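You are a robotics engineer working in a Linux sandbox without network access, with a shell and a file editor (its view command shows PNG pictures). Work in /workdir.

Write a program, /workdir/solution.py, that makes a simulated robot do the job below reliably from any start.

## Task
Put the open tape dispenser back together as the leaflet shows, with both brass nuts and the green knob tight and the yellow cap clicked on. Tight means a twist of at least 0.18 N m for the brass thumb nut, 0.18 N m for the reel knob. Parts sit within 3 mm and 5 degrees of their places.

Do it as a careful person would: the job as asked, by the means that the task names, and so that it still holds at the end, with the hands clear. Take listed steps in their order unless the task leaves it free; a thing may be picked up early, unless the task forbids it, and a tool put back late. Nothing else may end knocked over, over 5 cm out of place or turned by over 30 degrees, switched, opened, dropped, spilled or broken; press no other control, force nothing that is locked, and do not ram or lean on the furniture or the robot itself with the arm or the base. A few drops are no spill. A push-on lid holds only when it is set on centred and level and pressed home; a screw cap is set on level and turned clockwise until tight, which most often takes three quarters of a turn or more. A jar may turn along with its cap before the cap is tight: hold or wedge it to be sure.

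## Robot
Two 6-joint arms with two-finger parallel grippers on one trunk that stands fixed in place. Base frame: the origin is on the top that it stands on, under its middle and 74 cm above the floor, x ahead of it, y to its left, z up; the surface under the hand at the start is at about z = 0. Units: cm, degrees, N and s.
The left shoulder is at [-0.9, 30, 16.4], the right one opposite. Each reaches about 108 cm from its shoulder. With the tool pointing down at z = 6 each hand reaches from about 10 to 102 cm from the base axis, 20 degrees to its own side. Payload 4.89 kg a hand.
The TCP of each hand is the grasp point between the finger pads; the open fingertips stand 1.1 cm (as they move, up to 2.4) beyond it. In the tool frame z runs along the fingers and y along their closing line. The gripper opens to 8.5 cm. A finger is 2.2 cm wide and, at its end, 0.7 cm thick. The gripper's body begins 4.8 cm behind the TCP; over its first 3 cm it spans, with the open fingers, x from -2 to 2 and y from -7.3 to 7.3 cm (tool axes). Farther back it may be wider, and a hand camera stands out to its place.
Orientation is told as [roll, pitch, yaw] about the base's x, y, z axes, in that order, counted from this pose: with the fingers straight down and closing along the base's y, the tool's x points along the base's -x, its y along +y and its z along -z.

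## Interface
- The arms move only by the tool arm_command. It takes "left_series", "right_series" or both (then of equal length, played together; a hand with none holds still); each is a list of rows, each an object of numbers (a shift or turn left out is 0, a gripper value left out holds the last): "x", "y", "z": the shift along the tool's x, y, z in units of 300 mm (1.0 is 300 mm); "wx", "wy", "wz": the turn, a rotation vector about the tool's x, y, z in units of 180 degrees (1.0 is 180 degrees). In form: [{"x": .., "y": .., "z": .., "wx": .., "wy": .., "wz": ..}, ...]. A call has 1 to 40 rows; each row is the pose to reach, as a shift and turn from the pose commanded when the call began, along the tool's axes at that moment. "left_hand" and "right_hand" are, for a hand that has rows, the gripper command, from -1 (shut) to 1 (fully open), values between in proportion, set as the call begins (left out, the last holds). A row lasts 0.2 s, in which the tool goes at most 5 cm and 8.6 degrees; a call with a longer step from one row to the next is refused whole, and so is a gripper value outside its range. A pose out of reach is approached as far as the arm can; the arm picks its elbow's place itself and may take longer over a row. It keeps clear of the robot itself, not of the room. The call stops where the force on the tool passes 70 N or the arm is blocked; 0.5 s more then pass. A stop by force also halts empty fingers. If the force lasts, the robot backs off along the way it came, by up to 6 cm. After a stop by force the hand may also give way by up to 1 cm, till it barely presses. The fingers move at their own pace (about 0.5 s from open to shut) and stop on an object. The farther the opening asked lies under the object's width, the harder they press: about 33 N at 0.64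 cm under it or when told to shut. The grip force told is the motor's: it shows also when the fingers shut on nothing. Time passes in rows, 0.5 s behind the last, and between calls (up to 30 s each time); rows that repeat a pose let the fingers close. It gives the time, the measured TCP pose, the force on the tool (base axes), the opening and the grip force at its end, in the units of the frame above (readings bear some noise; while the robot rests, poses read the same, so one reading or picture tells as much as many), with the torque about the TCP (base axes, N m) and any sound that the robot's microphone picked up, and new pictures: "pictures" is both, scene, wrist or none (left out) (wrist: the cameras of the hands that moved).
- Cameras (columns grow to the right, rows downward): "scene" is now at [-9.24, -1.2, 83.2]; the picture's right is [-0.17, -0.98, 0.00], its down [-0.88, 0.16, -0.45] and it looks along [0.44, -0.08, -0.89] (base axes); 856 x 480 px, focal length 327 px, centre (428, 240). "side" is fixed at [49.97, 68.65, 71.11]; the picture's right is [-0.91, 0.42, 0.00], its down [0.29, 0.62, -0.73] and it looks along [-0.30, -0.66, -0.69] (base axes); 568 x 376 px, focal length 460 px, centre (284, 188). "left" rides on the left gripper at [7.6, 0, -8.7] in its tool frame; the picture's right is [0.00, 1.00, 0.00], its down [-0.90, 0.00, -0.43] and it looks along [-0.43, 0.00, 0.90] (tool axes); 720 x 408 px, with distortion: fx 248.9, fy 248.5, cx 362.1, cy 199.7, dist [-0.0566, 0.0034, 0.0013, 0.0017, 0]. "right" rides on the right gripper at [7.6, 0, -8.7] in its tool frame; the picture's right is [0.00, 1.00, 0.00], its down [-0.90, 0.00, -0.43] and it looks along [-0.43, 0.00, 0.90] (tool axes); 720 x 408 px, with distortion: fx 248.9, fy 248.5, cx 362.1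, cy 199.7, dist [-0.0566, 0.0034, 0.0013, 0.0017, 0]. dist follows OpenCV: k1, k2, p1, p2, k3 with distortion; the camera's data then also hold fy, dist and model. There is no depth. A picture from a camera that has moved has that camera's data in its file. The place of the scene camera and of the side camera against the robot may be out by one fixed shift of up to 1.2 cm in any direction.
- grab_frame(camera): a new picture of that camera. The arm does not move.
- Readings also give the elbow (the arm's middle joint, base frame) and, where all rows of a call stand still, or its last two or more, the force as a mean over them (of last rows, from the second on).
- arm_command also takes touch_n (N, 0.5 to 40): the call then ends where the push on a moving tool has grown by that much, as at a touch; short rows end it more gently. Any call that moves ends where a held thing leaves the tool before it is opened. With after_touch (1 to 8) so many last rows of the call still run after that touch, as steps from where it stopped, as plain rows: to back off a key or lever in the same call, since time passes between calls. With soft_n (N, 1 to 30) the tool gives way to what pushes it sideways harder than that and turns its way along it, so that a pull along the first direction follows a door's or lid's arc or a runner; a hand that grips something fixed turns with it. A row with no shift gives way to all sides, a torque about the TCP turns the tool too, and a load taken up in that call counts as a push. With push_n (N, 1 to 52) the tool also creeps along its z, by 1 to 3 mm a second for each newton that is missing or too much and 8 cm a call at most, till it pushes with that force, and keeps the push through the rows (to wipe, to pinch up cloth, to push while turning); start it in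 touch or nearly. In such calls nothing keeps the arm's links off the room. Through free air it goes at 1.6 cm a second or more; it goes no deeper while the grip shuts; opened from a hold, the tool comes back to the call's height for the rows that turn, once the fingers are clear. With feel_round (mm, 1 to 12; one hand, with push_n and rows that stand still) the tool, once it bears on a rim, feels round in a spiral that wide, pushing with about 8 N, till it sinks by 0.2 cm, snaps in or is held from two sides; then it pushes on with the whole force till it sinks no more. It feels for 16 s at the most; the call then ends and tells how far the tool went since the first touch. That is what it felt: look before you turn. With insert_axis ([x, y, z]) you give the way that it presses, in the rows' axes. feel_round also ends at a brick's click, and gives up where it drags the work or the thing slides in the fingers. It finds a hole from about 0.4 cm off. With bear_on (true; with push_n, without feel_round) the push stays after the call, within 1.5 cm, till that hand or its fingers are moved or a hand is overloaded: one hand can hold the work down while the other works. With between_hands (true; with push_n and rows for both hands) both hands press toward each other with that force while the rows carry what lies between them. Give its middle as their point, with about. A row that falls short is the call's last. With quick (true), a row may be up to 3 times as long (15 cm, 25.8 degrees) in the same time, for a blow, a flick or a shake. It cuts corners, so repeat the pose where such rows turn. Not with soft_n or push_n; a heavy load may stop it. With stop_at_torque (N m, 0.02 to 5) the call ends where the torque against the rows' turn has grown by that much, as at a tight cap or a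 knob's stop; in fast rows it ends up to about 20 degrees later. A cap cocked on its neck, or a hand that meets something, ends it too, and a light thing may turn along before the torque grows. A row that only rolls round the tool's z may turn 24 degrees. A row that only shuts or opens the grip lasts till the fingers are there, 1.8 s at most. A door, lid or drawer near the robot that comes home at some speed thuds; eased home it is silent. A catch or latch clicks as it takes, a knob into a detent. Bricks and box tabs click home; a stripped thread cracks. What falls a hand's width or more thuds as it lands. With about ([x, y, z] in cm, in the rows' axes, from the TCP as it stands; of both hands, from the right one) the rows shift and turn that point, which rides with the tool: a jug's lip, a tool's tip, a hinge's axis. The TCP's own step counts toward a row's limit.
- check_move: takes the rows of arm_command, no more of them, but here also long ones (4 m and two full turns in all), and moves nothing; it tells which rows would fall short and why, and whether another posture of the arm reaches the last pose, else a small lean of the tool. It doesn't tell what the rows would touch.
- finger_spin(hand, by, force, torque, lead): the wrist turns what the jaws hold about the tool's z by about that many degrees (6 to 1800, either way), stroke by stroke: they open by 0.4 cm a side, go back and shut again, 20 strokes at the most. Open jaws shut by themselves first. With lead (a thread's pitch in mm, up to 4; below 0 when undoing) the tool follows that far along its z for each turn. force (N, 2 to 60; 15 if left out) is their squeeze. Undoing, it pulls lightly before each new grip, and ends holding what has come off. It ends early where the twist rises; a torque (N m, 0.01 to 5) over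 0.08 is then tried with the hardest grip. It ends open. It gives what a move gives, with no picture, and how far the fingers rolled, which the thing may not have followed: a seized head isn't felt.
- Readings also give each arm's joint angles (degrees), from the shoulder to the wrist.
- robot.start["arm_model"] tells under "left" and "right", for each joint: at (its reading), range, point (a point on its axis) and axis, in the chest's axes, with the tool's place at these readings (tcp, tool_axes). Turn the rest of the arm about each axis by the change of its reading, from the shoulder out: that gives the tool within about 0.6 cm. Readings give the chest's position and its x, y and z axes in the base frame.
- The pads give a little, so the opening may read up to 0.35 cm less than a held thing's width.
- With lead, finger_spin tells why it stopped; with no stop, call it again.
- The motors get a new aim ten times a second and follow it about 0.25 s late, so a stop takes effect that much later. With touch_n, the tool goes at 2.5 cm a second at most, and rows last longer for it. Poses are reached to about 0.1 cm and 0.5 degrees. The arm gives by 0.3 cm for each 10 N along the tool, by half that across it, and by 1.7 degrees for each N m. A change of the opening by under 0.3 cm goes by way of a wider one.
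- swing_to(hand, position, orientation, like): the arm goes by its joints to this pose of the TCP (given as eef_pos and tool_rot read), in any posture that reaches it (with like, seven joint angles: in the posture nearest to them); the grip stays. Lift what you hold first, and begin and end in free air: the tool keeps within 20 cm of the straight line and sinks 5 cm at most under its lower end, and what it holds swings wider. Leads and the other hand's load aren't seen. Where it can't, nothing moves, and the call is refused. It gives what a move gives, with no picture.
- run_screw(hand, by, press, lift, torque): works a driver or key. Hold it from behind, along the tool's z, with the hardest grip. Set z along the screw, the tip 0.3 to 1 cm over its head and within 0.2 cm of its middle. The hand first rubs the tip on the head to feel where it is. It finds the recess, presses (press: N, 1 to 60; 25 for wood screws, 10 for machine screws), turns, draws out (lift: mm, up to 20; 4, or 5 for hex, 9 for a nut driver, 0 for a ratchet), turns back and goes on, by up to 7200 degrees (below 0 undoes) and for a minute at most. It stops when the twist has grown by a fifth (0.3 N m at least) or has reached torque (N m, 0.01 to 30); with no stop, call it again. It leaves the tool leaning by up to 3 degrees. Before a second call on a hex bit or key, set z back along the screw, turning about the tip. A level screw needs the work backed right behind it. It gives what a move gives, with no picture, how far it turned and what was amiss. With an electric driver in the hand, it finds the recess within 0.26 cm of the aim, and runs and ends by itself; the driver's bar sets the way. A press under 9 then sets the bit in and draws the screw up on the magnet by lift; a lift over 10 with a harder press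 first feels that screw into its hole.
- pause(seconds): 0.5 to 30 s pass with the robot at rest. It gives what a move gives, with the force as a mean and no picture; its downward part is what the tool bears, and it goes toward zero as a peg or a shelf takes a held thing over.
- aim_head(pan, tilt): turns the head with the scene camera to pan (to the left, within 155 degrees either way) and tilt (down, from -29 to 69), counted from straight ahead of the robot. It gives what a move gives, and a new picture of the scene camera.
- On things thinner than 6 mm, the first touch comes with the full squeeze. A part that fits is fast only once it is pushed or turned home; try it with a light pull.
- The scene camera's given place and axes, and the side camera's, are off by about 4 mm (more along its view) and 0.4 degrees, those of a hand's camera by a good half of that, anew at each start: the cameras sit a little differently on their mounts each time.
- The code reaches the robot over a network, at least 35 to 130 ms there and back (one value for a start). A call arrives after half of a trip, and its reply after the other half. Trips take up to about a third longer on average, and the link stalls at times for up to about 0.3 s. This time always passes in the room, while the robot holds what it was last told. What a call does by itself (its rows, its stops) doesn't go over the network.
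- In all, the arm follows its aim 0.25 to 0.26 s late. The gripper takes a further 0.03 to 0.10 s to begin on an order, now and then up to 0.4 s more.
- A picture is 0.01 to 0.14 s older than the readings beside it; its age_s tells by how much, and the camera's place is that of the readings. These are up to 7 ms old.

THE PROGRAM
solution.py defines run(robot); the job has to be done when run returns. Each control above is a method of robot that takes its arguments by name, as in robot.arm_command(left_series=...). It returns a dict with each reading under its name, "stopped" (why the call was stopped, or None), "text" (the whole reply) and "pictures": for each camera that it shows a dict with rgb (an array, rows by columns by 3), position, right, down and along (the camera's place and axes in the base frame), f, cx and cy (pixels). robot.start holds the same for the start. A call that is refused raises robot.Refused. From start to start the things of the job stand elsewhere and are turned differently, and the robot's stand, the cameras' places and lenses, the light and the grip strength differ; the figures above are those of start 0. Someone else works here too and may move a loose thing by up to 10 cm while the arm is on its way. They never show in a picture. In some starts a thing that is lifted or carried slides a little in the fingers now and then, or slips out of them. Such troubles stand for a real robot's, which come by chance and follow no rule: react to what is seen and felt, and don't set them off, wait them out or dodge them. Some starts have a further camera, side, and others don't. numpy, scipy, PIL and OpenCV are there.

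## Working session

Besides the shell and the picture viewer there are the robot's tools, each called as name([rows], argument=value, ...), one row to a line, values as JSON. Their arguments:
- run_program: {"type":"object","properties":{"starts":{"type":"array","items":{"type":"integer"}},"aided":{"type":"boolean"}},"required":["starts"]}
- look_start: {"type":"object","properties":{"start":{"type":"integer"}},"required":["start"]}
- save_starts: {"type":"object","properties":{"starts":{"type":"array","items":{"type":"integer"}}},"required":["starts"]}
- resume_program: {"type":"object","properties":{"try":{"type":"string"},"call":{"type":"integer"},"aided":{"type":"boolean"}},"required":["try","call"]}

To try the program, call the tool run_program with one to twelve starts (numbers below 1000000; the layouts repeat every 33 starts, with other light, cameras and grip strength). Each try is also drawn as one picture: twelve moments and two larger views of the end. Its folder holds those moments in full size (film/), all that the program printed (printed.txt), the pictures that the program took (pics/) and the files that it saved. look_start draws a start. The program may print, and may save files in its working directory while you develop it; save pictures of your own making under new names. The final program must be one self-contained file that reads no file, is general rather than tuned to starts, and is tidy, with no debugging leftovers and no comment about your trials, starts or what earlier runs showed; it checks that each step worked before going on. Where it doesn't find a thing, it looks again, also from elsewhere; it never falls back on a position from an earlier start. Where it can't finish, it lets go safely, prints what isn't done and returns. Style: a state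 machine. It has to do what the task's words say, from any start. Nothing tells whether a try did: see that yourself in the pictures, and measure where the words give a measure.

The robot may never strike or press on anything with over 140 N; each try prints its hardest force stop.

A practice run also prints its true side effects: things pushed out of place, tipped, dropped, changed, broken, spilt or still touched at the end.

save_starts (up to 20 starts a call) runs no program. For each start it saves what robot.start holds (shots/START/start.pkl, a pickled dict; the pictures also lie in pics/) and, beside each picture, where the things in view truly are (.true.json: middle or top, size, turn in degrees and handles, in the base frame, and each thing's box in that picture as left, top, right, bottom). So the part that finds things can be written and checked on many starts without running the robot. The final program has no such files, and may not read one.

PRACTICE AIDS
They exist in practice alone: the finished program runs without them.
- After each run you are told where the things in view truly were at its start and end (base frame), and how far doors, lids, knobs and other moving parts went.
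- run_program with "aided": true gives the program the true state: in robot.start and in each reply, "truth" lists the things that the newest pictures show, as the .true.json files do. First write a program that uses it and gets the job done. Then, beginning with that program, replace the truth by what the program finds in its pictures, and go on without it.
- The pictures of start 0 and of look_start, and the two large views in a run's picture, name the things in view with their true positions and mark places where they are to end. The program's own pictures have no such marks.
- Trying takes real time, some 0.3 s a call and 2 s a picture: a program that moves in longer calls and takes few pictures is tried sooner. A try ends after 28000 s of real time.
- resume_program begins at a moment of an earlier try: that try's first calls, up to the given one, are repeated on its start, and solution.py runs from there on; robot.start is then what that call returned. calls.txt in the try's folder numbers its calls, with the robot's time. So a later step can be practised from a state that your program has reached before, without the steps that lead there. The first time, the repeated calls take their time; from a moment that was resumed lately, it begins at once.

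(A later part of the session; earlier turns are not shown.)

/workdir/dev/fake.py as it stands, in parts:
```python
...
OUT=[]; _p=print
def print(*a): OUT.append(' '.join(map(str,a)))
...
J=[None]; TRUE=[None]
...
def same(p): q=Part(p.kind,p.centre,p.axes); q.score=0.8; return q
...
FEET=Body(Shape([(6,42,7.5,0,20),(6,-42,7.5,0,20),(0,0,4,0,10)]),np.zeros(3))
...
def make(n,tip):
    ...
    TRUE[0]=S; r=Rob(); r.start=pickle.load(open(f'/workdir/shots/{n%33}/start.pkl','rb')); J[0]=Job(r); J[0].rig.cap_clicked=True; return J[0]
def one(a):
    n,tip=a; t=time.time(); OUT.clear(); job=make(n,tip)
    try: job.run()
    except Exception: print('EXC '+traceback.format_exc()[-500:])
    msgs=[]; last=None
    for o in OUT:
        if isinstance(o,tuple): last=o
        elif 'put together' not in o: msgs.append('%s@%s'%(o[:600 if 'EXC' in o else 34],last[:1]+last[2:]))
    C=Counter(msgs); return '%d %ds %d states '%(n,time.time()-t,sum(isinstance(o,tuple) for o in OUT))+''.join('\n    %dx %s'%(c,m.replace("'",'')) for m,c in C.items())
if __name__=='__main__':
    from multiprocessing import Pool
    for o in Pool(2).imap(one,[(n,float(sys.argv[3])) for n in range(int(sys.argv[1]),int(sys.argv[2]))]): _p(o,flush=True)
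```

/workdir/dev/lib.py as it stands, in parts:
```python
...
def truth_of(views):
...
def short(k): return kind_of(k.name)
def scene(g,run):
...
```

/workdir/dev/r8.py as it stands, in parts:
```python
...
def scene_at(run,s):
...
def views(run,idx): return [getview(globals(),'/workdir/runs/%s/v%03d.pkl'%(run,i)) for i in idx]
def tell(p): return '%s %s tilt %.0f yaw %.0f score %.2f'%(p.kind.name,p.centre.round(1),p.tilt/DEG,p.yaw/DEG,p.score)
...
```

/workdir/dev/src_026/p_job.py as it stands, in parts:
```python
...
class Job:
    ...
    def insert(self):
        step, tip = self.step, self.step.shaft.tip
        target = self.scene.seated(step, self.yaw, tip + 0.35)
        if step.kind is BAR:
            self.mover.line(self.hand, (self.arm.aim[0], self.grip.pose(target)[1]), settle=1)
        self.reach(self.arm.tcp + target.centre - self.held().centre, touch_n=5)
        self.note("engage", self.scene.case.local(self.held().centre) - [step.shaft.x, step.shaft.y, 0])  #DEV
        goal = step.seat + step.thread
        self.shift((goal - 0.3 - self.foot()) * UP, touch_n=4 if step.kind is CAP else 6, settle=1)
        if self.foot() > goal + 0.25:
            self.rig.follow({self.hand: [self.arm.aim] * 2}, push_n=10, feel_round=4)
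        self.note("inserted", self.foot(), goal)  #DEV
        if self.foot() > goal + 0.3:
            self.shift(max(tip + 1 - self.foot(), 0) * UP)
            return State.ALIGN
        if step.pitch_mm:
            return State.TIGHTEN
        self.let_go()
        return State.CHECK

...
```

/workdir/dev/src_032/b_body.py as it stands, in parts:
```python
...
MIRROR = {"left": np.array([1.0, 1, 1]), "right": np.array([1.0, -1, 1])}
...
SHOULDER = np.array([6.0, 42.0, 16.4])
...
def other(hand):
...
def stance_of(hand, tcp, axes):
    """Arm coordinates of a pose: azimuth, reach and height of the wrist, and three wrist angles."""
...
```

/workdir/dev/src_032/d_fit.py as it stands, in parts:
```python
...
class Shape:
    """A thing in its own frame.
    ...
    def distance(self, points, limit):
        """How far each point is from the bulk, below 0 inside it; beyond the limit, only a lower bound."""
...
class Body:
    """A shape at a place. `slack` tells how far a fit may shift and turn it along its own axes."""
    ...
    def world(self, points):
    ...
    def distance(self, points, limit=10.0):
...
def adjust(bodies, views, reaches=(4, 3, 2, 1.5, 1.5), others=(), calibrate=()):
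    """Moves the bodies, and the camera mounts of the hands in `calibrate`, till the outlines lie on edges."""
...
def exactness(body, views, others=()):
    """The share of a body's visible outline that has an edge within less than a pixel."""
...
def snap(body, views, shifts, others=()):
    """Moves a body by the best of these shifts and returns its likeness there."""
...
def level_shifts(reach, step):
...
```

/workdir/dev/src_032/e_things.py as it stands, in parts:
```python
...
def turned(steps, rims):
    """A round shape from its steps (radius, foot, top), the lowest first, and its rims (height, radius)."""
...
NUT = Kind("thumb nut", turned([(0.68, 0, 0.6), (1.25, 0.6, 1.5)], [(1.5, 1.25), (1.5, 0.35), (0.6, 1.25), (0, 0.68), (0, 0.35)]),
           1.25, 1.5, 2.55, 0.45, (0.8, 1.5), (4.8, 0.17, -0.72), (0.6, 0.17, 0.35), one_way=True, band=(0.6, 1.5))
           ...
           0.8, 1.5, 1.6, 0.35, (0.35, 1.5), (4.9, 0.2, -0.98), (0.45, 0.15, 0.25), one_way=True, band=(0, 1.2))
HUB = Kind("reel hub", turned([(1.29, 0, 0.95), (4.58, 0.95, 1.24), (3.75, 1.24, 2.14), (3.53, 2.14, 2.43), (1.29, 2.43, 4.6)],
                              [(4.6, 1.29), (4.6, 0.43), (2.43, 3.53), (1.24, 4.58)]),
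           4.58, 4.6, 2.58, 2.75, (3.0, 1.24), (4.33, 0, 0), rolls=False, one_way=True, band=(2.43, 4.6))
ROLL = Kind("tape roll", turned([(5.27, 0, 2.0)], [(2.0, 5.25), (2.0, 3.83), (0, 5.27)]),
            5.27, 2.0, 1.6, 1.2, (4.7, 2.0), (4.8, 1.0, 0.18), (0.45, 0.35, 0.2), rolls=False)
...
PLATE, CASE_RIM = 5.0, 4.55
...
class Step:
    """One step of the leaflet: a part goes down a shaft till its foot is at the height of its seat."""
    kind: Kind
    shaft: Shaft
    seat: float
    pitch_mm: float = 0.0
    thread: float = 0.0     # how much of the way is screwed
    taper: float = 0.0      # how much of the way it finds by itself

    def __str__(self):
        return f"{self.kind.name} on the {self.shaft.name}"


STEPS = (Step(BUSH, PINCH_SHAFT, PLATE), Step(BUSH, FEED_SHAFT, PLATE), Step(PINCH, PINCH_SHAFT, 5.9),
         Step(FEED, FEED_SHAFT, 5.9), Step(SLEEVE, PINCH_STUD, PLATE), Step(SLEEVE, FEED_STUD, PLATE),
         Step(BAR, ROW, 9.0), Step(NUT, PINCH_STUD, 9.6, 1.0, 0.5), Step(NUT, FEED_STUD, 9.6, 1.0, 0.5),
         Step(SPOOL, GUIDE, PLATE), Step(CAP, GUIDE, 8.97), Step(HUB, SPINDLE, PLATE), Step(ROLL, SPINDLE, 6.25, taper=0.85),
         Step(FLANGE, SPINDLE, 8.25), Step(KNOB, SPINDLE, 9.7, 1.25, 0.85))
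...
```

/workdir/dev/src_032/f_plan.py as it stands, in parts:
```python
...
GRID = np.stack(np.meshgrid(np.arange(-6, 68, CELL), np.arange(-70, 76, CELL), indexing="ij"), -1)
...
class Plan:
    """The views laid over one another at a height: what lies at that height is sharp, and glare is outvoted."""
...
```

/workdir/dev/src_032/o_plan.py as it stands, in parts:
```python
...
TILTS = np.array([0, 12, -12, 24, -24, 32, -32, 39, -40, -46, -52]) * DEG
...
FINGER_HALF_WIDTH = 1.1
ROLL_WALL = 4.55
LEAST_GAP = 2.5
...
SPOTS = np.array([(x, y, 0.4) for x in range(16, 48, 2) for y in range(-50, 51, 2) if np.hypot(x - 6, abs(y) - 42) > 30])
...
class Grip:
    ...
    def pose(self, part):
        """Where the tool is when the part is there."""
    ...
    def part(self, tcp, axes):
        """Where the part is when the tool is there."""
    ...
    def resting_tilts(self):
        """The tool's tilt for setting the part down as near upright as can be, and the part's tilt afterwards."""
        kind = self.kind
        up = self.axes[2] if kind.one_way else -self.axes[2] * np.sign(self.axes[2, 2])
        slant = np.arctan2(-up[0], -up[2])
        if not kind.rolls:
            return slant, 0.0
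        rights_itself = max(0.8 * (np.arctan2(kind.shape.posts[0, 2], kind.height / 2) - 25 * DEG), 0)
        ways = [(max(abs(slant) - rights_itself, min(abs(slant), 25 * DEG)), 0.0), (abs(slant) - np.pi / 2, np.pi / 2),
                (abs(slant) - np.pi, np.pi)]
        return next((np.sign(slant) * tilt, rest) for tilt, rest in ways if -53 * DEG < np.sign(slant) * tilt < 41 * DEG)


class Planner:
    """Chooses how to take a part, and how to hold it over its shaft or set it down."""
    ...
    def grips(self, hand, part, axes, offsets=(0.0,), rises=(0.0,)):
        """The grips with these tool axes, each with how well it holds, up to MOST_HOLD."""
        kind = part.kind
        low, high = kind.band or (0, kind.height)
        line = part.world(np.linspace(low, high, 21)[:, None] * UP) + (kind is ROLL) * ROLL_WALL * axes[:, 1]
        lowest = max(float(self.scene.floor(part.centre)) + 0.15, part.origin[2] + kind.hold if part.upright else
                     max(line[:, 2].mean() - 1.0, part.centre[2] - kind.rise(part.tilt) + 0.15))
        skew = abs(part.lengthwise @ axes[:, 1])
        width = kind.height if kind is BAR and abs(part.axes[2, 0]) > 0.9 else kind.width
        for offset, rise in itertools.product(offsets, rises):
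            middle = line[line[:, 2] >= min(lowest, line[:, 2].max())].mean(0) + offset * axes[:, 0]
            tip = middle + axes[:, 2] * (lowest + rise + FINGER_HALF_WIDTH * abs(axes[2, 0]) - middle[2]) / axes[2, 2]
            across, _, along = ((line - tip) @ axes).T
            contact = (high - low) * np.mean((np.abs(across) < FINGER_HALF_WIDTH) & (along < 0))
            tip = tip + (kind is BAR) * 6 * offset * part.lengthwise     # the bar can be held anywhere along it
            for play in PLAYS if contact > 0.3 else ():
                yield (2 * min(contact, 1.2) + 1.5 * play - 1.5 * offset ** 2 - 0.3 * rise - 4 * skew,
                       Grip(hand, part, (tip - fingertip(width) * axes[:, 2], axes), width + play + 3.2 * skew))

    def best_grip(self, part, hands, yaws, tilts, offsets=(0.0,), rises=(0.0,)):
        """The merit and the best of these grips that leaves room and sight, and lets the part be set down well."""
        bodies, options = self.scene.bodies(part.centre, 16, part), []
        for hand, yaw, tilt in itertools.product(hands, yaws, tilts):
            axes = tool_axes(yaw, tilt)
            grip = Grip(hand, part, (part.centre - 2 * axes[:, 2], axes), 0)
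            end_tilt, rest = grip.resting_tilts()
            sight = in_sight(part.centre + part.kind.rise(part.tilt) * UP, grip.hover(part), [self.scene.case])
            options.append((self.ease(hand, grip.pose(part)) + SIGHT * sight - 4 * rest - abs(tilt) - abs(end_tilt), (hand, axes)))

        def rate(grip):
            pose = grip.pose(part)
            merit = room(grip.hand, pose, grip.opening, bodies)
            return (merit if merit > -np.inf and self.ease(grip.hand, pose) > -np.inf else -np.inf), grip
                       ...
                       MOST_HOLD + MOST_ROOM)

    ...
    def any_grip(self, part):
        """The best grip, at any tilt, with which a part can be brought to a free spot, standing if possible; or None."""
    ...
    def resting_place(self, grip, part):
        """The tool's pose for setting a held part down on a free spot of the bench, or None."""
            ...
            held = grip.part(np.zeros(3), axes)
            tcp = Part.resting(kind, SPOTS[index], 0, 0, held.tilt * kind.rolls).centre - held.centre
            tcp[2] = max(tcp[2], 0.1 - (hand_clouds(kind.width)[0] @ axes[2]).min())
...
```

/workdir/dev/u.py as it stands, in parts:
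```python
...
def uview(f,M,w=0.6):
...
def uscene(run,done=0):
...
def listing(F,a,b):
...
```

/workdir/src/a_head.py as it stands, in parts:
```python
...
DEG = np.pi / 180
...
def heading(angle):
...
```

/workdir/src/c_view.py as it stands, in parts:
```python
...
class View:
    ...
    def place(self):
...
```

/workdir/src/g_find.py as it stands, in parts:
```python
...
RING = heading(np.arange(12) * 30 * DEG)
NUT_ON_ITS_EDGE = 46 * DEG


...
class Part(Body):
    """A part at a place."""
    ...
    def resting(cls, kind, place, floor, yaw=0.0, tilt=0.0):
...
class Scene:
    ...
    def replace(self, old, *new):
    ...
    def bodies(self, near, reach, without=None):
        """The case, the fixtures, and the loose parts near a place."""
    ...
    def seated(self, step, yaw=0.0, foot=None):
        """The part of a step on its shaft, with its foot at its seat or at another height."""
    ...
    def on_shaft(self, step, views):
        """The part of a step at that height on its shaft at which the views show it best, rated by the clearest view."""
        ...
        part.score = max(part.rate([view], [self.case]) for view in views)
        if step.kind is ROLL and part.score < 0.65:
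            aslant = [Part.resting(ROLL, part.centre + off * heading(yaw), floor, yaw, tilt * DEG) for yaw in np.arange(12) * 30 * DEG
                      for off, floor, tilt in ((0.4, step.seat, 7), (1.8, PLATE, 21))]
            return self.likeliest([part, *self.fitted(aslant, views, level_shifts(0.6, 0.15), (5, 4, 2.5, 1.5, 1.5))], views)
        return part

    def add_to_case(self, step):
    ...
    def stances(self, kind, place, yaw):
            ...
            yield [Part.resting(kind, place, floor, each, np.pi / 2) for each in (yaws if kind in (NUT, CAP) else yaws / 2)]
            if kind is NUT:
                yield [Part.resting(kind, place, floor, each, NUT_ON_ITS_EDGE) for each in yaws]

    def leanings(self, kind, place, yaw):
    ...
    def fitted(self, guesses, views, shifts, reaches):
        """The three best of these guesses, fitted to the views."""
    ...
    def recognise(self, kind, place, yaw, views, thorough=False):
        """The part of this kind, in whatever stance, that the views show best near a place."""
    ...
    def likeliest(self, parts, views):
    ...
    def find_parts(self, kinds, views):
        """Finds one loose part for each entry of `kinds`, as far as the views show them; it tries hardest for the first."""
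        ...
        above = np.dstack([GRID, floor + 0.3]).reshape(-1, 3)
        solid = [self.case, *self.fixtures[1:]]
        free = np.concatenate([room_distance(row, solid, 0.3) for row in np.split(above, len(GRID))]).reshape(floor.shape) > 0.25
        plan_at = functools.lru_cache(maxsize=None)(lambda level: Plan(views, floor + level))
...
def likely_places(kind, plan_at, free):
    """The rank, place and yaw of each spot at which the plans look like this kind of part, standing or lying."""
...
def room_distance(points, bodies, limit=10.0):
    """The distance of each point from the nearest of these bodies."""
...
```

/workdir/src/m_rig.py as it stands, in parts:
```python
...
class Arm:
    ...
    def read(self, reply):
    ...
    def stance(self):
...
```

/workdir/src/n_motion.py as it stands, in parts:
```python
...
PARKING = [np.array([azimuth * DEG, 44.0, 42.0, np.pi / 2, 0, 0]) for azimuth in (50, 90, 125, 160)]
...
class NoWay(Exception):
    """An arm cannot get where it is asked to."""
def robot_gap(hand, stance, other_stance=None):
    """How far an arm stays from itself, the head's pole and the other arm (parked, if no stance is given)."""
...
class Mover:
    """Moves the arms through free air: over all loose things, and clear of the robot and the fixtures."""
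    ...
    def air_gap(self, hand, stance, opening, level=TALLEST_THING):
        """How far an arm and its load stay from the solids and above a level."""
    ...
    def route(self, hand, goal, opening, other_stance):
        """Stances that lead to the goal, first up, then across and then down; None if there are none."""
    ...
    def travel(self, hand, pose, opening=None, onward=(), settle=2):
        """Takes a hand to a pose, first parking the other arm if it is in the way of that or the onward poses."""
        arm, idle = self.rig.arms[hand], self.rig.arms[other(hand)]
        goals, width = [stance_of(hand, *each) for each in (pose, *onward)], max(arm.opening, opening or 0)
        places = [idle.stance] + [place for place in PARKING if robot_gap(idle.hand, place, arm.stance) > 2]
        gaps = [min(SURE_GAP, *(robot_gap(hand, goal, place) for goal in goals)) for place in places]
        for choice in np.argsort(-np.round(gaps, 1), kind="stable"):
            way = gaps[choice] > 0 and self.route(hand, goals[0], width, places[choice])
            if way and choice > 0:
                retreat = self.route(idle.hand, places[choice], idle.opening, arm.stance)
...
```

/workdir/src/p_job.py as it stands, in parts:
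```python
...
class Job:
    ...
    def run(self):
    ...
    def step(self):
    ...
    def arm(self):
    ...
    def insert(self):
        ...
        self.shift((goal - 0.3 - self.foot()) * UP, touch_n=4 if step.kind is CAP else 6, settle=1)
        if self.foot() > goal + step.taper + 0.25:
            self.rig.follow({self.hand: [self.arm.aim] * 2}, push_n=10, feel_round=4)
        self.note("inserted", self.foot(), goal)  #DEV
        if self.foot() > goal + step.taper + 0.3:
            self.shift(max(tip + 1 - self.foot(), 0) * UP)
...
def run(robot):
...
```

View /workdir/pics/a.png

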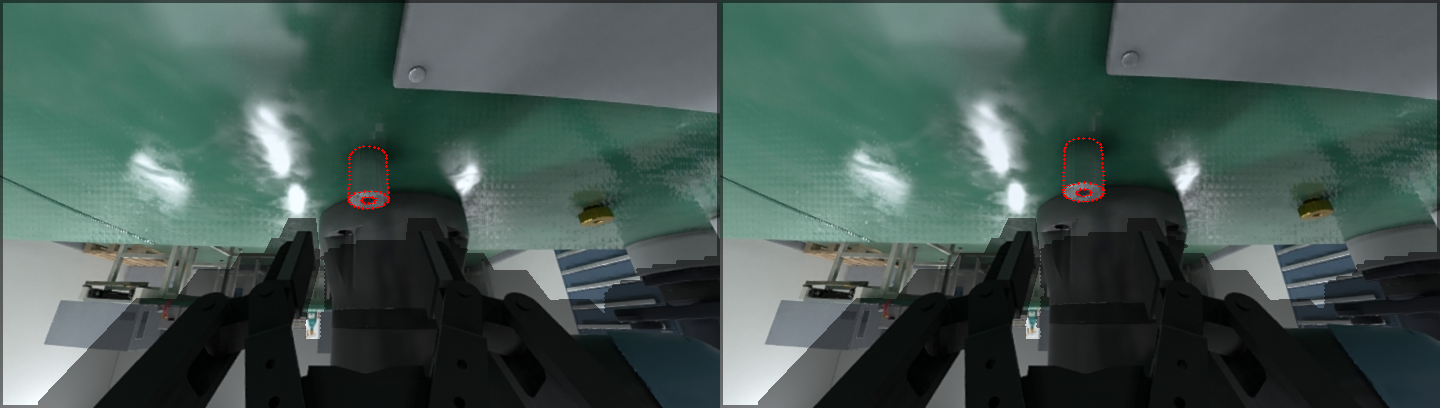

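```bash
cd /workdir && cat > dev/ed.py <<'EOF'
def sub(f,a,b):
    s=open('/workdir/src/'+f).read(); assert s.count(a)==1,(f,a,s.count(a)); open('/workdir/src/'+f,'w').write(s.replace(a,b))
EOF
python - <<'EOF'
import sys; sys.path.insert(0,'dev')
from ed import sub
sub('g_find.py','''        solid = [self.case, *self.fixtures[1:]]
''','''        solid = [ROBOT_FEET, self.case, *self.fixtures[1:]]
''')
sub('g_find.py','''NUT_ON_ITS_EDGE = 46 * DEG
''','''ON_ITS_RIM = {NUT: 46 * DEG, HUB: 135 * DEG}
ROBOT_FEET = Body(Shape([(0, 0, 3.4, 0, 5)] + [(*(SHOULDER * side)[:2], 7.4, 0, 5) for side in MIRROR.values()]), np.zeros(3))
''')
sub('g_find.py','''            if kind is NUT:
                yield [Part.resting(kind, place, floor, each, NUT_ON_ITS_EDGE) for each in yaws]
''','''        if kind in ON_ITS_RIM:
            yield [Part.resting(kind, place, floor, each, ON_ITS_RIM[kind]) for each in yaws]
''')
sub('g_find.py','''        if step.kind is ROLL and part.score < 0.65:
            aslant = [Part.resting(ROLL, part.centre + off * heading(yaw), floor, yaw, tilt * DEG) for yaw in np.arange(12) * 30 * DEG
                      for off, floor, tilt in ((0.4, step.seat, 7), (1.8, PLATE, 21))]
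            return self.likeliest([part, *self.fitted(aslant, views, level_shifts(0.6, 0.15), (5, 4, 2.5, 1.5, 1.5))], views)
        return part
''','''        if step.kind is not ROLL:
            return part
        aslant = [Part.resting(ROLL, part.centre + off * heading(yaw), floor, yaw, tilt * DEG) for yaw in np.arange(12) * 30 * DEG
                  for off, floor, tilt in ((0.4, step.seat, 7), (1.8, PLATE, 21))]
        fits = self.fitted(aslant, views, level_shifts(0.6, 0.15), (5, 4, 2.5, 1.5, 1.5))
        return self.likeliest([part] + [fit for fit in fits if fit.tipped], views)
''')
sub('e_things.py','''turned([(1.29, 0, 0.95), (4.58''','''turned([(2.17, 0, 0.95), (4.58''')
sub('e_things.py','''(2.43, 3.53), (1.24, 4.58)]),''','''(2.43, 3.53), (1.24, 4.58), (0, 2.17), (0, 0.43)]),''')
EOF
cat > dev/c9.py <<'EOF'
import sys,re,glob,os; os.environ['OMP_NUM_THREADS']=os.environ['OPENBLAS_NUM_THREADS']='1'; sys.path.insert(0,'/workdir/dev')
from u import *
from multiprocessing import Pool
cv2.setNumThreads(1)
def blocks(run):
    cur=None; B=[]
    for l in open('/workdir/runs/%s/log.txt'%run).read().split('\n'):
        if l.startswith('##'): w=l.split(); cur=[int(w[1]),w[3],[],' '.join(w[4:])]; B.append(cur)
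        elif l.startswith('view') and cur: cur[2].append(int(l.split()[1]))
    return B
def judge(S,V):
    lk=S.likeliest; got=[]
    S.likeliest=lambda P,V:(got.extend(P),lk(P,V))[1]
    snap(S.case,V,level_shifts(.6,.1),[S.seated(STEPS[12])]); adjust([S.case],V,others=[S.seated(STEPS[12])])
    q=S.on_shaft(STEPS[12],V); del S.likeliest
    return 'n%d -> tilt %.0f foot %.2f sc %.2f | '%(len(V),q.tilt/DEG,q.origin[2],q.score)+' '.join('%.0f:%.2f'%(p.tilt/DEG,exactness(p,V,[S.case])) for p in got)
def one(run):
    out=[]
    for s,name,idx,what in blocks(run):
        if name=='CHECK' and idx and what.startswith('tape roll') and len(out)<2:
            S,d=scene_at(run,s); V=views(run,idx); T=[t for t in lib.truth_of(V) if t['kind']=='roll']
            out.append('%s true z %.1f tilt %s  %s'%(run,T[0]['centre'][2] if T else 0,T and T[0]['tilt'],judge(S,V[:1])))
    return out
if __name__=='__main__':
    for o in Pool(2).map(one,sorted(r.split('/')[-1] for r in glob.glob('/workdir/runs/03[01]_*'))): print(*o,sep='\n')
    S,F,M=uscene('032_start108',12); V=[uview(F[i],M,3 if i==75 else .6) for i in range(75,80)]
    print(judge(S,V[:1])); print(judge(S,V))
EOF
python dev/c9.py
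```

```text
030_start34 true z 7.3 tilt 0  n1 -> tilt 6 foot 6.78 sc 0.75 | 0:0.28 5:0.47 6:0.47

030_start45 true z 7.3 tilt 0  n1 -> tilt 4 foot 6.51 sc 0.82 | 0:0.42 4:0.52 6:0.47 4:0.54
030_start53 true z 7.3 tilt 0  n1 -> tilt 0 foot 6.15 sc 0.85 | 0:0.55 5:0.47
030_start58 true z 7.3 tilt 0  n1 -> tilt 5 foot 6.68 sc 0.74 | 0:0.20 6:0.42 5:0.46
030_start61 true z 7.3 tilt 0  n1 -> tilt 6 foot 6.66 sc 0.75 | 0:0.42 6:0.46 6:0.41
030_start62 true z 7.3 tilt 0  n1 -> tilt 4 foot 6.50 sc 0.82 | 0:0.33 4:0.50
030_start92 true z 7.3 tilt 0  n1 -> tilt 5 foot 6.67 sc 0.74 | 0:0.36 5:0.52
031_start70 true z 7.3 tilt 0  n1 -> tilt 6 foot 6.76 sc 0.71 | 0:0.42 6:0.48
031_start74 true z 7.3 tilt 0  n1 -> tilt 0 foot 6.15 sc 0.83 | 0:0.46
031_start79 true z 7.3 tilt 0  n1 -> tilt 0 foot 6.15 sc 0.83 | 0:0.50
031_start80 true z 7.3 tilt 0  n1 -> tilt 0 foot 6.35 sc 0.83 | 0:0.50 5:0.51
031_start81 true z 7.3 tilt 0  n1 -> tilt 5 foot 6.77 sc 0.72 | 0:0.24 5:0.45 5:0.46
031_start82 true z 7.8 tilt 21  n1 -> tilt 20 foot 6.79 sc 0.89 | 0:0.14 7:0.24 20:0.65 20:0.69
031_start88 true z 7.3 tilt 0  n1 -> tilt 0 foot 6.15 sc 0.81 | 0:0.43 5:0.43
031_start89 true z 2.0 tilt 10  n1 -> tilt 5 foot 7.20 sc 0.11 | 0:0.09 5:0.37 6:0.33 6:0.32
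031_start89 true z 7.3 tilt 0  n1 -> tilt 4 foot 6.49 sc 0.80 | 0:0.42 4:0.51
031_start90 true z 7.9 tilt 7  n1 -> tilt 7 foot 6.81 sc 0.89 | 0:0.16 5:0.64 6:0.69 7:0.69
031_start93 true z 7.3 tilt 0  n1 -> tilt 0 foot 6.15 sc 0.88 | 0:0.60 5:0.46 5:0.47
031_start97 true z 7.3 tilt 0  n1 -> tilt 0 foot 6.15 sc 0.86 | 0:0.56 5:0.50 5:0.51 4:0.54
031_start98 true z 7.3 tilt 0  n1 -> tilt 4 foot 6.51 sc 0.82 | 0:0.28 4:0.47 7:0.38
n1 -> tilt 8 foot 6.75 sc 0.89 | 0:0.24 7:0.72 8:0.74 7:0.72
n5 -> tilt 8 foot 6.72 sc 0.92 | 0:0.22 8:0.71 8:0.71 8:0.71
```

```bash
cd /workdir && python - <<'EOF'
import sys; sys.path.insert(0,'dev')
from ed import sub
sub('g_find.py','''        if step.kind is not ROLL:
            return part
        aslant = [Part.resting(ROLL, part.centre + off * heading(yaw), floor, yaw, tilt * DEG) for yaw in np.arange(12) * 30 * DEG
                  for off, floor, tilt in ((0.4, step.seat, 7), (1.8, PLATE, 21))]
        fits = self.fitted(aslant, views, level_shifts(0.6, 0.15), (5, 4, 2.5, 1.5, 1.5))
        return self.likeliest([part] + [fit for fit in fits if fit.tipped], views)
''','''        return step.kind is ROLL and self.cocked_roll(step, views) or part

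    def cocked_roll(self, step, views):
        """The roll, if the views show it aslant on the hub much better than level; else None."""
        aslant = [Part.resting(ROLL, self.seated(step).centre + off * heading(yaw), floor, yaw, tilt * DEG)
                  for yaw in np.arange(12) * 30 * DEG for off, floor, tilt in ((0.4, step.seat, 7), (1.8, PLATE, 21))]
        level, cocked = (self.likeliest(self.fitted(guesses, views, level_shifts(0.6, 0.15), (5, 4, 2.5, 1.5, 1.5)), views)
                         for guesses in ([self.seated(step)], aslant))
        lead = exactness(cocked, views, [self.case]) + cocked.score - exactness(level, views, [self.case]) - level.score
        self.lead = lead, level.score, cocked.score, cocked.tilt / DEG  #DEV
        return cocked if cocked.tipped and lead > 0.35 else None
''')
s=open('dev/c9.py').read()
s=s.replace("""+' '.join('%.0f:%.2f'%(p.tilt/DEG,exactness(p,V,[S.case])) for p in got)""","+str(np.round(S.lead,2))")
open('dev/c9.py','w').write(s)
EOF
python dev/c9.py
```

```text
030_start34 true z 7.3 tilt 0  n1 -> tilt 0 foot 6.35 sc 0.73 | [0.1  0.84 0.85 2.67]

030_start45 true z 7.3 tilt 0  n1 -> tilt 0 foot 6.15 sc 0.83 | [-0.08  0.87  0.82  4.2 ]
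030_start53 true z 7.3 tilt 0  n1 -> tilt 0 foot 6.15 sc 0.85 | [0.01 0.85 0.83 3.89]
030_start58 true z 7.3 tilt 0  n1 -> tilt 0 foot 6.15 sc 0.70 | [-0.02  0.87  0.86  2.84]
030_start61 true z 7.3 tilt 0  n1 -> tilt 0 foot 6.15 sc 0.82 | [0.08 0.85 0.84 3.09]
030_start62 true z 7.3 tilt 0  n1 -> tilt 0 foot 6.15 sc 0.80 | [0.06 0.85 0.86 2.5 ]
030_start92 true z 7.3 tilt 0  n1 -> tilt 0 foot 6.25 sc 0.76 | [0.01 0.86 0.85 2.73]
031_start70 true z 7.3 tilt 0  n1 -> tilt 0 foot 6.25 sc 0.79 | [0.04 0.88 0.88 2.41]
031_start74 true z 7.3 tilt 0  n1 -> tilt 0 foot 6.15 sc 0.83 | [0.08 0.87 0.87 2.7 ]
031_start79 true z 7.3 tilt 0  n1 -> tilt 0 foot 6.15 sc 0.83 | [0.04 0.84 0.87 2.72]
031_start80 true z 7.3 tilt 0  n1 -> tilt 0 foot 6.35 sc 0.83 | [-0.03  0.87  0.86  2.84]
031_start81 true z 7.3 tilt 0  n1 -> tilt 0 foot 6.15 sc 0.71 | [0.03 0.87 0.86 2.11]
031_start82 true z 7.8 tilt 21  n1 -> tilt 20 foot 6.79 sc 0.89 | [ 0.9   0.43  0.89 20.27]
031_start88 true z 7.3 tilt 0  n1 -> tilt 0 foot 6.15 sc 0.81 | [0.02 0.85 0.85 2.99]
031_start89 true z 2.0 tilt 10  n1 -> tilt 0 foot 6.15 sc -0.08 | [ 0.34 -0.04  0.11  4.91]
031_start89 true z 7.3 tilt 0  n1 -> tilt 0 foot 6.15 sc 0.84 | [0.05 0.86 0.87 2.39]
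031_start90 true z 7.9 tilt 7  n1 -> tilt 7 foot 6.81 sc 0.89 | [0.45 0.66 0.89 6.9 ]
031_start93 true z 7.3 tilt 0  n1 -> tilt 0 foot 6.15 sc 0.88 | [0.01 0.87 0.88 2.24]
031_start97 true z 7.3 tilt 0  n1 -> tilt 0 foot 6.15 sc 0.86 | [-0.05  0.87  0.83  4.12]
031_start98 true z 7.3 tilt 0  n1 -> tilt 0 foot 6.35 sc 0.68 | [-0.02  0.85  0.83  3.63]
n1 -> tilt 8 foot 6.75 sc 0.89 | [0.62 0.64 0.89 7.57]
n5 -> tilt 8 foot 6.72 sc 0.92 | [0.62 0.67 0.92 7.87]
```

```bash
cd /workdir && python - <<'EOF'
import sys; sys.path.insert(0,'dev')
from ed import sub
sub('g_find.py','lead > 0.35','lead > 0.25')
sub('e_things.py','''    taper: float = 0.0      # how much of the way it finds by itself
''','')
sub('e_things.py',', taper=0.85','')
sub('p_job.py','goal + step.taper + 0.25','goal + 0.25')
sub('p_job.py','goal + step.taper + 0.3','goal + 0.3')
sub('o_plan.py','ROLL_WALL = 4.55','ROLL_WALL = 4.45')
EOF
cat > dev/u3.py <<'EOF'
import sys; sys.path.insert(0,'/workdir/dev')
from u import *
S,F,M=uscene('032_start115',11); listing(F,76,112)
for a in (84,):
    V=[uview(F[i],M) for i in range(a,a+10)]
    fl=S.floor(GRID); L=likely_places(HUB,lambda l:Plan(V,fl+l),True); print([(r,p.tolist()) for r,p,y in L])
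    t=time.time(); S.find_parts([s.kind for s in STEPS[11:]],V); print([tell(p) for p in S.parts],time.time()-t)
V=[uview(F[i],M) for i in range(80,84)]
for off in ((0,0),(1.5,0),(0,-1.5),(-1,1)):
    q=S.recognise(HUB,np.array([39.1,-10.3])+off,0,V,True); print(tell(q))
EOF
python dev/u3.py; grep -h -A12 "INSERT tape" runs/031_start82/log.txt | head -16 | cut -c1-330
```

```text
76 301_r [30, 8, 16]; 77 303_r [37, -16, 9]; 78 310_r [37, -16, 5]; 79 314_r [36, 0, 18]; 80 316_r [31, 2, 16]; 81 318_r [36, 0, 18]; 82 320_r [42, -1, 16]; 83 322_r [36, -1, 18]; 84 324_l [28, 14, 28]; 85 327_l [34, 17, 32]; 86 329_l [47, 25, 33]; 87 331_l [38, 58, 27]; 88 334_l [38, 38, 27]; 89 336_r [28, -14, 28]; 90 338_r [34, -17, 32]; 91 340_r [47, -25, 33]; 92 342_r [38, -58, 27]; 93 344_r [38, -38, 27]; 94 347_r [31, 2, 16]; 95 349_r [36, 0, 18]; 96 352_r [42, -1, 16]; 97 354_r [36, -1, 18]; 98 357_l [29, 12, 28]; 99 359_l [35, 15, 32]; 100 361_l [49, 23, 33]; 101 363_l [36, 59, 27]; 102 365_l [35, 39, 27]; 103 367_r [29, -12, 28]; 104 369_r [35, -15, 32]; 105 371_r [49, -23, 33]; 106 373_r [36, -59, 27]; 107 375_r [36, -39, 27]; 108 379_r [31, 2, 16]; 109 381_r [36, 0, 18]; 110 383_r [42, -1, 16]; 111 385_r [36, -1, 17]; 
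[(0, [15.0, -16.75]), (1, [39.0, -35.5]), (2, [40.25, -35.5]), (3, [38.75, -9.5]), (4, [38.75, -11.5]), (5, [39.25, 24.25]), (6, [39.5, 31.5]), (7, [28.75, 24.25]), (8, [54.75, -7.75]), (9, [37.75, 6.25])]
['tape roll [ 39.6 -35.4   1. ] tilt 0 yaw -0 score 0.94', 'reel flange [ 14.5 -16.6   0.8] tilt 0 yaw -0 score 0.74', 'reel knob [ 52.7 -20.2   0.8] tilt 0 yaw -0 score 0.69', 'reel hub [ 39.  -10.3   2.5] tilt 135 yaw -58 score 0.51'] 11.330516576766968
reel hub [ 39.1 -10.3   2.4] tilt 136 yaw -59 score 0.68
reel hub [ 39.1 -10.3   2.4] tilt 136 yaw -59 score 0.68
reel hub [ 39.1 -10.3   2.4] tilt 136 yaw -59 score 0.68
reel hub [ 39.1 -10.3   2.4] tilt 136 yaw -59 score 0.69
```

```bash
cd /workdir && python - <<'EOF'
import sys; sys.path.insert(0,'dev')
from ed import sub
sub('o_plan.py','''            return slant, 0.0
''','''            return np.clip(slant, TILTS.min(), TILTS.max()), 0.0
''')
sub('o_plan.py','held.tilt * kind.rolls','held.tilt')
EOF
cat > dev/u4.py <<'EOF'
import sys; sys.path.insert(0,'/workdir/dev')
from u import *
S,F,M=uscene('032_start115',11); P=Planner(S); print(S.case.origin,S.case.axes[:2,0],S.fixtures[1].origin)
for y in (-58,0,60,120,180,240):
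    q=Part.resting(HUB,np.array([39.1,-10.3]),0,y*DEG,135*DEG); t=time.time(); g=P.any_grip(q)
    if g: r=P.resting_place(g,q); print(y,g.hand,g.pose(q)[0],g.pose(q)[1][:,2],g.tcp,g.opening,np.array(g.resting_tilts())/DEG,r and (r[0],g.part(*r).tilt/DEG),time.time()-t)
    else: print(y,None,time.time()-t)
EOF
python dev/u4.py; grep -n "" runs/032_start115/calls.txt | sed -n '262,284p' | cut -d: -f2 | tr '\n' ';'
```

```text
[34.902  5.014  0.   ] [ 0.003 -1.   ] [51.095  6.517  0.   ]
-58 right [ 39.733 -11.314   3.31 ] [-0.11   0.176 -0.978] [-1.355 -0.     2.635] 3.98 [39.  0.] (array([ 38.191, -18.   ,   6.079]), np.float64(84.0)) 1.0032083988189697
0 right [ 39.959 -10.3     4.034] [-0.  0. -1.] [-1.63  -0.     1.885] 3.98 [39.  0.] (array([ 37.79 , -17.879,   6.108]), np.float64(96.0)) 8.0201096534729
60 right [ 39.164 -10.19    3.373] [ 0.203  0.352 -0.914] [-0.645  0.     1.835] 3.98 [39.  0.] (array([ 37.93 , -17.96 ,   4.228]), np.float64(120.00000000000001)) 1.0386524200439453
120 right [38.87  -9.902  3.61 ] [-0.104  0.18  -0.978] [-1.047 -0.     1.902] 3.98 [39.  0.] (array([ 37.953, -17.973,   5.147]), np.float64(108.0)) 2.238767623901367
180 right [ 38.241 -10.3     4.034] [ 0.  0. -1.] [-1.63   0.     1.885] 3.9800000000000004 [-52.   0.] (array([ 38.   , -18.61 ,   6.277]), np.float64(83.0)) 11.271151065826416
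240 right [ 38.67  -11.044   3.134] [ 0. -0. -1.] [-0.993  0.     2.522] 3.98 [-52.   0.] (array([ 38.   , -17.901,   5.723]), np.float64(82.99999999999999)) 0.40063905715942383
262 798.6 s arm_command;263 799.8 s arm_command;264 799.9 s grab_frame;265 802.7 s arm_command;266 802.8 s grab_frame;267 803.9 s arm_command;268 805.7 s arm_command;269 806.7 s arm_command;270 807.7 s arm_command;271 809.3 s arm_command;272 809.4 s grab_frame;273 812.0 s arm_command;274 813.6 s arm_command;275 814.8 s arm_command;276 814.9 s grab_frame;277 819.1 s arm_command;278 819.2 s grab_frame;279 822.6 s arm_command;280 822.7 s grab_frame;281 826.2 s arm_command;282 826.3 s grab_frame;283 829.6 s arm_command;284 829.7 s grab_frame;
```

```bash
cd /workdir && python - <<'EOF'
import sys; sys.path.insert(0,'dev')
from ed import sub
sub('o_plan.py','''        bodies, options = self.scene.bodies(part.centre, 16, part), []
''','''        bodies, options = self.scene.bodies(part.centre, 16, part) + [part] * (part.kind is HUB), []
''')
EOF
python dev/u4.py
```

```text
[34.902  5.014  0.   ] [ 0.003 -1.   ] [51.095  6.517  0.   ]
-58 None 4.428229331970215
0 None 4.445942401885986
60 None 4.5709228515625
120 None 4.557844638824463
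180 None 4.223247289657593
240 None 4.3119659423828125
```

```bash
cd /workdir && python - <<'EOF'
import sys; sys.path.insert(0,'dev')
from ed import sub
sub('o_plan.py','line[:, 2].mean() - 1.0,','line[:, 2].mean() - max(1.0, kind.height / 3),')
EOF
python dev/u4.py
```

```text
[34.902  5.014  0.   ] [ 0.003 -1.   ] [51.095  6.517  0.   ]
-58 right [ 40.753 -12.945   2.543] [-0.418  0.668 -0.616] [-2.174  0.     4.538] 3.98 [39.  0.] (array([ 37.991, -18.   ,   7.272]), np.float64(44.00000000000001)) 4.853825092315674
0 None 4.870199918746948
60 None 5.010667085647583
120 None 5.01375150680542
180 None 4.871104955673218
240 left [ 37.54  -13.001   2.543] [ 0.394  0.682 -0.616] [-2.174  0.     4.538] 3.9800000000000004 [39.  0.] (array([ 37.995, -17.992,   7.272]), np.float64(44.0)) 5.055950403213501
```

```bash
cd /workdir && timeout 570 python dev/fake.py 0 33 0 2>&1 | cut -c1-200 | awk '/^[0-9]/{printf "%s| ",$0; next}{print "\n" $0}' | head -120
```

```text
0 89s 63 states | 
    11x No room to grip the feed roller.@(APPROACH, (feed, [51.7, 3.1, 1.2], 90), r)

    1x Giving up: survey was tried too of@(APPROACH, (feed, [51.7, 3.1, 1.2], 90), r)

    1x Not done: feed roller on the feed @(FINISH, (feed, [51.7, 3.1, 1.2], 90), r)
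1 10s 95 states | 
    22x No room to grip the bridge bar.@(APPROACH, (bar, [45.9, 50.2, 0.3], 0), r)

    1x Giving up: survey was tried too of@(APPROACH, (bar, [45.9, 50.2, 0.3], 0), r)

    1x Not done: bridge bar on the row of@(FINISH, (bar, [45.9, 50.2, 0.3], 0), r)
2 10s 92 states | 
    22x No room to grip the bridge bar.@(APPROACH, (bar, [40.5, 18.8, 0.3], 0), r)

    1x Giving up: survey was tried too of@(APPROACH, (bar, [40.5, 18.8, 0.3], 0), r)

    1x Not done: bridge bar on the row of@(FINISH, (bar, [40.5, 18.8, 0.3], 0), r)
3 6s 100 states | 4 6s 99 states | 5 7s 102 states | 6 10s 92 states | 
    22x No room to grip the bridge bar.@(APPROACH, (bar, [46.0, 28.1, 0.3], 0), l)

    1x Giving up: survey was tried too of@(APPROACH, (bar, [46.0, 28.1, 0.3], 0), l)

    1x Not done: bridge bar on the row of@(FINISH, (bar, [46.0, 28.1, 0.3], 0), l)
7 5s 102 states | 8 5s 99 states | 9 29s 106 states | 10 5s 99 states | 11 9s 105 states | 12 9s 92 states | 
    22x No room to grip the bridge bar.@(APPROACH, (bar, [45.4, 12.0, 0.3], 0), l)

    1x Giving up: survey was tried too of@(APPROACH, (bar, [45.4, 12.0, 0.3], 0), l)

    1x Not done: bridge bar on the row of@(FINISH, (bar, [45.4, 12.0, 0.3], 0), l)
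13 15s 96 states | 
    1x No way in align: no free way@(ALIGN, (sleeve, [43.1, 9.5, 2.8], 0), r)

    22x No room to grip the bridge bar.@(APPROACH, (bar, [45.5, 18.8, 0.3], 0), r)

    1x Giving up: survey was tried too of@(APPROACH, (bar, [45.5, 18.8, 0.3], 0), r)

    1x Not done: bridge bar on the row of@(FINISH, (bar, [45.5, 18.8, 0.3], 0), r)
14 6s 96 states | 15 28s 102 states | 16 24s 98 states | 
    22x No room to grip the bridge bar.@(APPROACH, (bar, [45.9, 36.0, 0.3], 0), l)

    1x Giving up: survey was tried too of@(APPROACH, (bar, [45.9, 36.0, 0.3], 0), l)

    1x Not done: bridge bar on the row of@(FINISH, (bar, [45.9, 36.0, 0.3], 0), l)
17 20s 93 states | 
    12x No room to grip the sleeve.@(APPROACH, (sleeve, [15.4, 39.8, 0.8], 90), l)

    1x Giving up: survey was tried too of@(APPROACH, (sleeve, [15.4, 39.8, 0.8], 90), l)

    1x Not done: sleeve on the feed-side @(FINISH, (sleeve, [15.4, 39.8, 0.8], 90), l)
18 11s 106 states | 19 10s 92 states | 
    22x No room to grip the bridge bar.@(APPROACH, (bar, [35.9, 34.3, 0.3], 0), l)

    1x Giving up: survey was tried too of@(APPROACH, (bar, [35.9, 34.3, 0.3], 0), l)

    1x Not done: bridge bar on the row of@(FINISH, (bar, [35.9, 34.3, 0.3], 0), l)
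20 7s 105 states | 21 8s 106 states | 22 11s 105 states | 23 12s 92 states | 
    22x No room to grip the bridge bar.@(APPROACH, (bar, [45.6, 18.2, 0.3], 0), l)

    1x Giving up: survey was tried too of@(APPROACH, (bar, [45.6, 18.2, 0.3], 0), l)

    1x Not done: bridge bar on the row of@(FINISH, (bar, [45.6, 18.2, 0.3], 0), l)
24 9s 102 states | 25 15s 105 states | 26 17s 96 states | 
    22x No room to grip the bridge bar.@(APPROACH, (bar, [45.5, 24.5, 0.3], 0), r)

    1x Giving up: survey was tried too of@(APPROACH, (bar, [45.5, 24.5, 0.3], 0), r)

    1x Not done: bridge bar on the row of@(FINISH, (bar, [45.5, 24.5, 0.3], 0), r)
27 68s 52 states | 
    1x No way in align: no free way@(ALIGN, (sleeve, [12.3, 20.3, 2.0], 0), r)

    16x No way in set_down: no free way@(SET_DOWN, (sleeve, [12.3, 20.3, 2.0], 0), r)

    1x Giving up: set_down was tried too @(SET_DOWN, (sleeve, [12.3, 20.3, 2.0], 0), r)

    1x Not done: sleeve on the feed-side @(FINISH, (sleeve, [12.3, 20.3, 2.0], 0), r)
28 18s 111 states | 
    22x No room to grip the thumb nut.@(APPROACH, (nut, [15.2, 42.5, 0.8], 0), r)

    1x Giving up: survey was tried too of@(APPROACH, (nut, [15.2, 42.5, 0.8], 0), r)

    1x Not done: thumb nut on the feed-si@(FINISH, (nut, [15.2, 42.5, 0.8], 0), r)
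29 4s 99 states | 30 16s 78 states | 
    22x No room to grip the feed roller.@(APPROACH, (feed, [15.8, 39.5, 1.5], 0), l)

    1x Giving up: survey was tried too of@(APPROACH, (feed, [15.8, 39.5, 1.5], 0), l)

    1x Not done: feed roller on the feed @(FINISH, (feed, [15.8, 39.5, 1.5], 0), l)
31 7s 102 states | 32 6s 102 states | 
```

```bash
cd /workdir && cat dev/moves.py | head -30; cat > dev/f1.py <<'EOF'
exec(open('/workdir/dev/fake.py').read().rsplit("if __name__",1)[0])
job=make(int(sys.argv[1]),float(sys.argv[2])); S=TRUE[0]
tr=Mover.travel; R=lambda x:np.round(x,1).tolist(); left=[int(sys.argv[3]) if len(sys.argv)>3 else 1]
def travel(self,hand,pose,opening=None,onward=(),settle=2):
    try: return tr(self,hand,pose,opening,onward,settle)
    except NoWay:
        if not onward: raise
        goals=[stance_of(hand,*e) for e in (pose,*onward)]; A=self.rig.arms; idle=A[other(hand)]; pl=[idle.stance]+PARKING; st=A[hand].stance; w=A[hand].opening
        _p(OUT[-1],hand,'from',st,'to',goals[0],'idle',idle.stance)
        _p('  goal gaps',R([min(robot_gap(hand,g,p) for g in goals) for p in pl]),'start gaps',R([robot_gap(hand,st,p) for p in pl]),[bool(self.route(hand,goals[0],w,p)) for p in pl],[bool(self.route(idle.hand,p,idle.opening,st)) for p in pl])
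        for n,s in (('start',st),('goal',goals[0])):
            _p('  ',n,'robot',R([robot_gap(hand,s+[0,0,z,0,0,0]) for z in range(0,24,3)]),'air',R([self.air_gap(hand,s+[0,0,z,0,0,0],w) for z in range(0,24,3)]))
        left[0]-=1
        if not left[0]: sys.exit()
        raise
Mover.travel=travel
job.run()
EOF
python dev/f1.py 13 0; python dev/f1.py 27 0
```

```text
import sys; sys.path[:0]=['/workdir/dev']
import lib,glob,pickle,numpy as np
for run in sys.argv[1:]:
    seen={}; out=[]
    for f in sorted(glob.glob(run+'/v*.pkl')):
        d=pickle.load(open(f,'rb')); tcps=[a[0] for a in d['arms'].values()]
        for t in d['truth'] or []:
            c=np.array(t['centre']); L=seen.setdefault(t['name'],[])
            if c[2]<4.5 or 'case' in t['name']:
                if not any(np.linalg.norm(c-o)<1.2 for o in L):
                    if int(f[-7:-4])>17: out.append((int(f[-7:-4]),t['name'].split()[-1],c[:2].tolist(),t.get('tilt'),'d%.0f'%min([np.linalg.norm(c-o) for o in L]+[99])))
                    L.append(c)
    print(run[5:],str(out).replace("'",''))
('ALIGN', 10, ('sleeve', [43.1, 9.5, 2.8], 0), 'r') right from [-0.735 62.112 12.646  1.571  0.     0.089] to [-0.646 34.294 24.746  1.571 -0.    -0.   ] idle [-1.15  50.059 23.7    1.571 -0.     0.225]
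  goal gaps [-1.2, 15.1, 15.1, 15.1, 15.1] start gaps [3.6, 15.2, 15.2, 15.2, 15.2] [True, True, True, True, True] [True, False, False, False, False]
   start robot [15.2, 15.2, 15.2, 15.2, 15.2, 15.2, 15.1, 15.1] air [-10.9, -7.9, -4.9, -1.9, 1.1, 4.1, 7.1, 7.5]
   goal robot [15.2, 15.2, 15.1, 15.0, 14.9, 14.6, 14.1, 13.7] air [1.2, 4.2, 7.2, 10.2, 13.2, 16.2, 19.2, 21.9]
('ALIGN', 10, ('sleeve', [12.3, 20.3, 2.0], 0), 'r') right from [-1.255 61.183 11.846  1.571  0.     0.05 ] to [-0.746 51.324 24.746  1.571 -0.    -0.197] idle [-0.512 53.047 23.7    1.571 -0.    -0.116]
  goal gaps [-2.1, 15.2, 15.2, 15.2, 15.2] start gaps [3.7, 0.5, 9.1, 10.7, 10.7] [True, True, True, True, True] [True, False, False, False, False]
   start robot [10.7, 10.7, 10.6, 10.9, 11.6, 12.2, 13.3, 12.5] air [-11.7, -8.7, -5.7, -2.7, 0.3, 3.3, 6.3, 9.3]
   goal robot [15.2, 15.2, 15.2, 15.0, 14.6, 14.2, 13.7, 13.3] air [1.2, 4.2, 7.2, 10.2, 10.9, 10.9, 10.9, 10.9]
```

```bash
cd /workdir && python - <<'EOF'
import sys; sys.path.insert(0,'dev')
from ed import sub
sub('n_motion.py','''first parking the other arm if it is in the way of that or the onward poses."""''','''first parking the other arm out of the way of that and the onward poses."""''')
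sub('n_motion.py','''        places = [idle.stance] + [place for place in PARKING if robot_gap(idle.hand, place, arm.stance) > 2]
''','''        places = sorted((place for place in PARKING if robot_gap(idle.hand, place, arm.stance) > 2),
                        key=lambda place: abs(place[0] - idle.stance[0])) + [idle.stance]
''')
sub('n_motion.py','if way and choice > 0:','if way and not np.allclose(places[choice], idle.stance, atol=0.1):')
s=open('dev/fake.py').read()
s=s.replace("def one(a):","""ag=Planner.any_grip
def any_grip(s,p):
    g=ag(s,p)
    if g is None:
        S=J[0].scene; pts=p.world(p.shape.points); pts[:,2]=np.maximum(pts[:,2],float(S.floor(p.centre))+0.3); B=dict(case=S.case,feet=FEET,tray=S.fixtures[0],leaf=S.fixtures[1],**{lib.short(o.kind)+str(i):o for i,o in enumerate(S.parts) if o is not p})
        print('NOGRIP '+' '.join('%s:%.1f'%(k,d) for d,k in sorted((b.distance(pts).min(),k) for k,b in B.items())[:2]))
        q=same(Part.resting(p.kind,SPOTS[np.argmax(room_distance(SPOTS,list(B.values())))],0)); S.replace(p,q); J[0].part=q; raise NoWay('x')
    return g
Planner.any_grip=any_grip
def one(a):""").replace("elif 'put together' not in o:","elif 'put together' not in o and not o.endswith(': x'):")
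s=s.replace("""return '%d %ds %d states '%(n,time.time()-t,sum(isinstance(o,tuple) for o in OUT))+''.join('\\n    %dx %s'%(c,m.replace("'",'')) for m,c in C.items())""","""return ''.join('%d: %dx %s\\n'%(n,c,m.replace("'",'').replace('APPROACH, ','')) for m,c in C.items())""").replace("_p(o,flush=True)","_p(o,end='',flush=True)")
open('dev/fake.py','w').write(s)
EOF
time timeout 570 python dev/fake.py 0 66 0 > /tmp/f0.txt 2>&1; grep -c "NOGRIP tray.*bar" /tmp/f0.txt; grep -v "NOGRIP tray.*bar" /tmp/f0.txt | cut -c1-200
```

```text
16
0: 1x NOGRIP leaf:0.4 bar0:3.9@((feed, [51.7, 3.1, 1.2], 90), r)
17: 1x NOGRIP feet:1.1 tray:7.7@((sleeve, [15.4, 39.8, 0.8], 90), l)
28: 1x NOGRIP feet:0.4 tray:10.6@((nut, [15.2, 42.5, 0.8], 0), r)
30: 1x NOGRIP feet:1.5 nut10:1.6@((feed, [15.8, 39.5, 1.5], 0), l)
34: 1x NOGRIP feet:0.6 sleeve8:8.7@((feed, [12.4, 48.7, 1.5], 0), r)
55: 1x NOGRIP feet:0.6 tray:7.4@((pinch, [15.3, 41.5, 1.5], 0), r)
58: 1x NOGRIP case:-0.4 leaf:13.0@((knob, [38.3, -12.2, 5.8], 0), r)
60: 1x NOGRIP feet:0.4 nut8:8.3@((sleeve, [10.9, 34.8, 2.0], 0), l)
61: 1x NOGRIP feet:1.1 case:33.8@((knob, [16.2, -43.8, 0.8], 0), l)
65: 1x NOGRIP feet:1.4 tray:12.0@((nut, [10.7, 33.0, 0.8], 0), l)
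real	5m36.008s
user	10m41.918s
sys	0m0.163s
```

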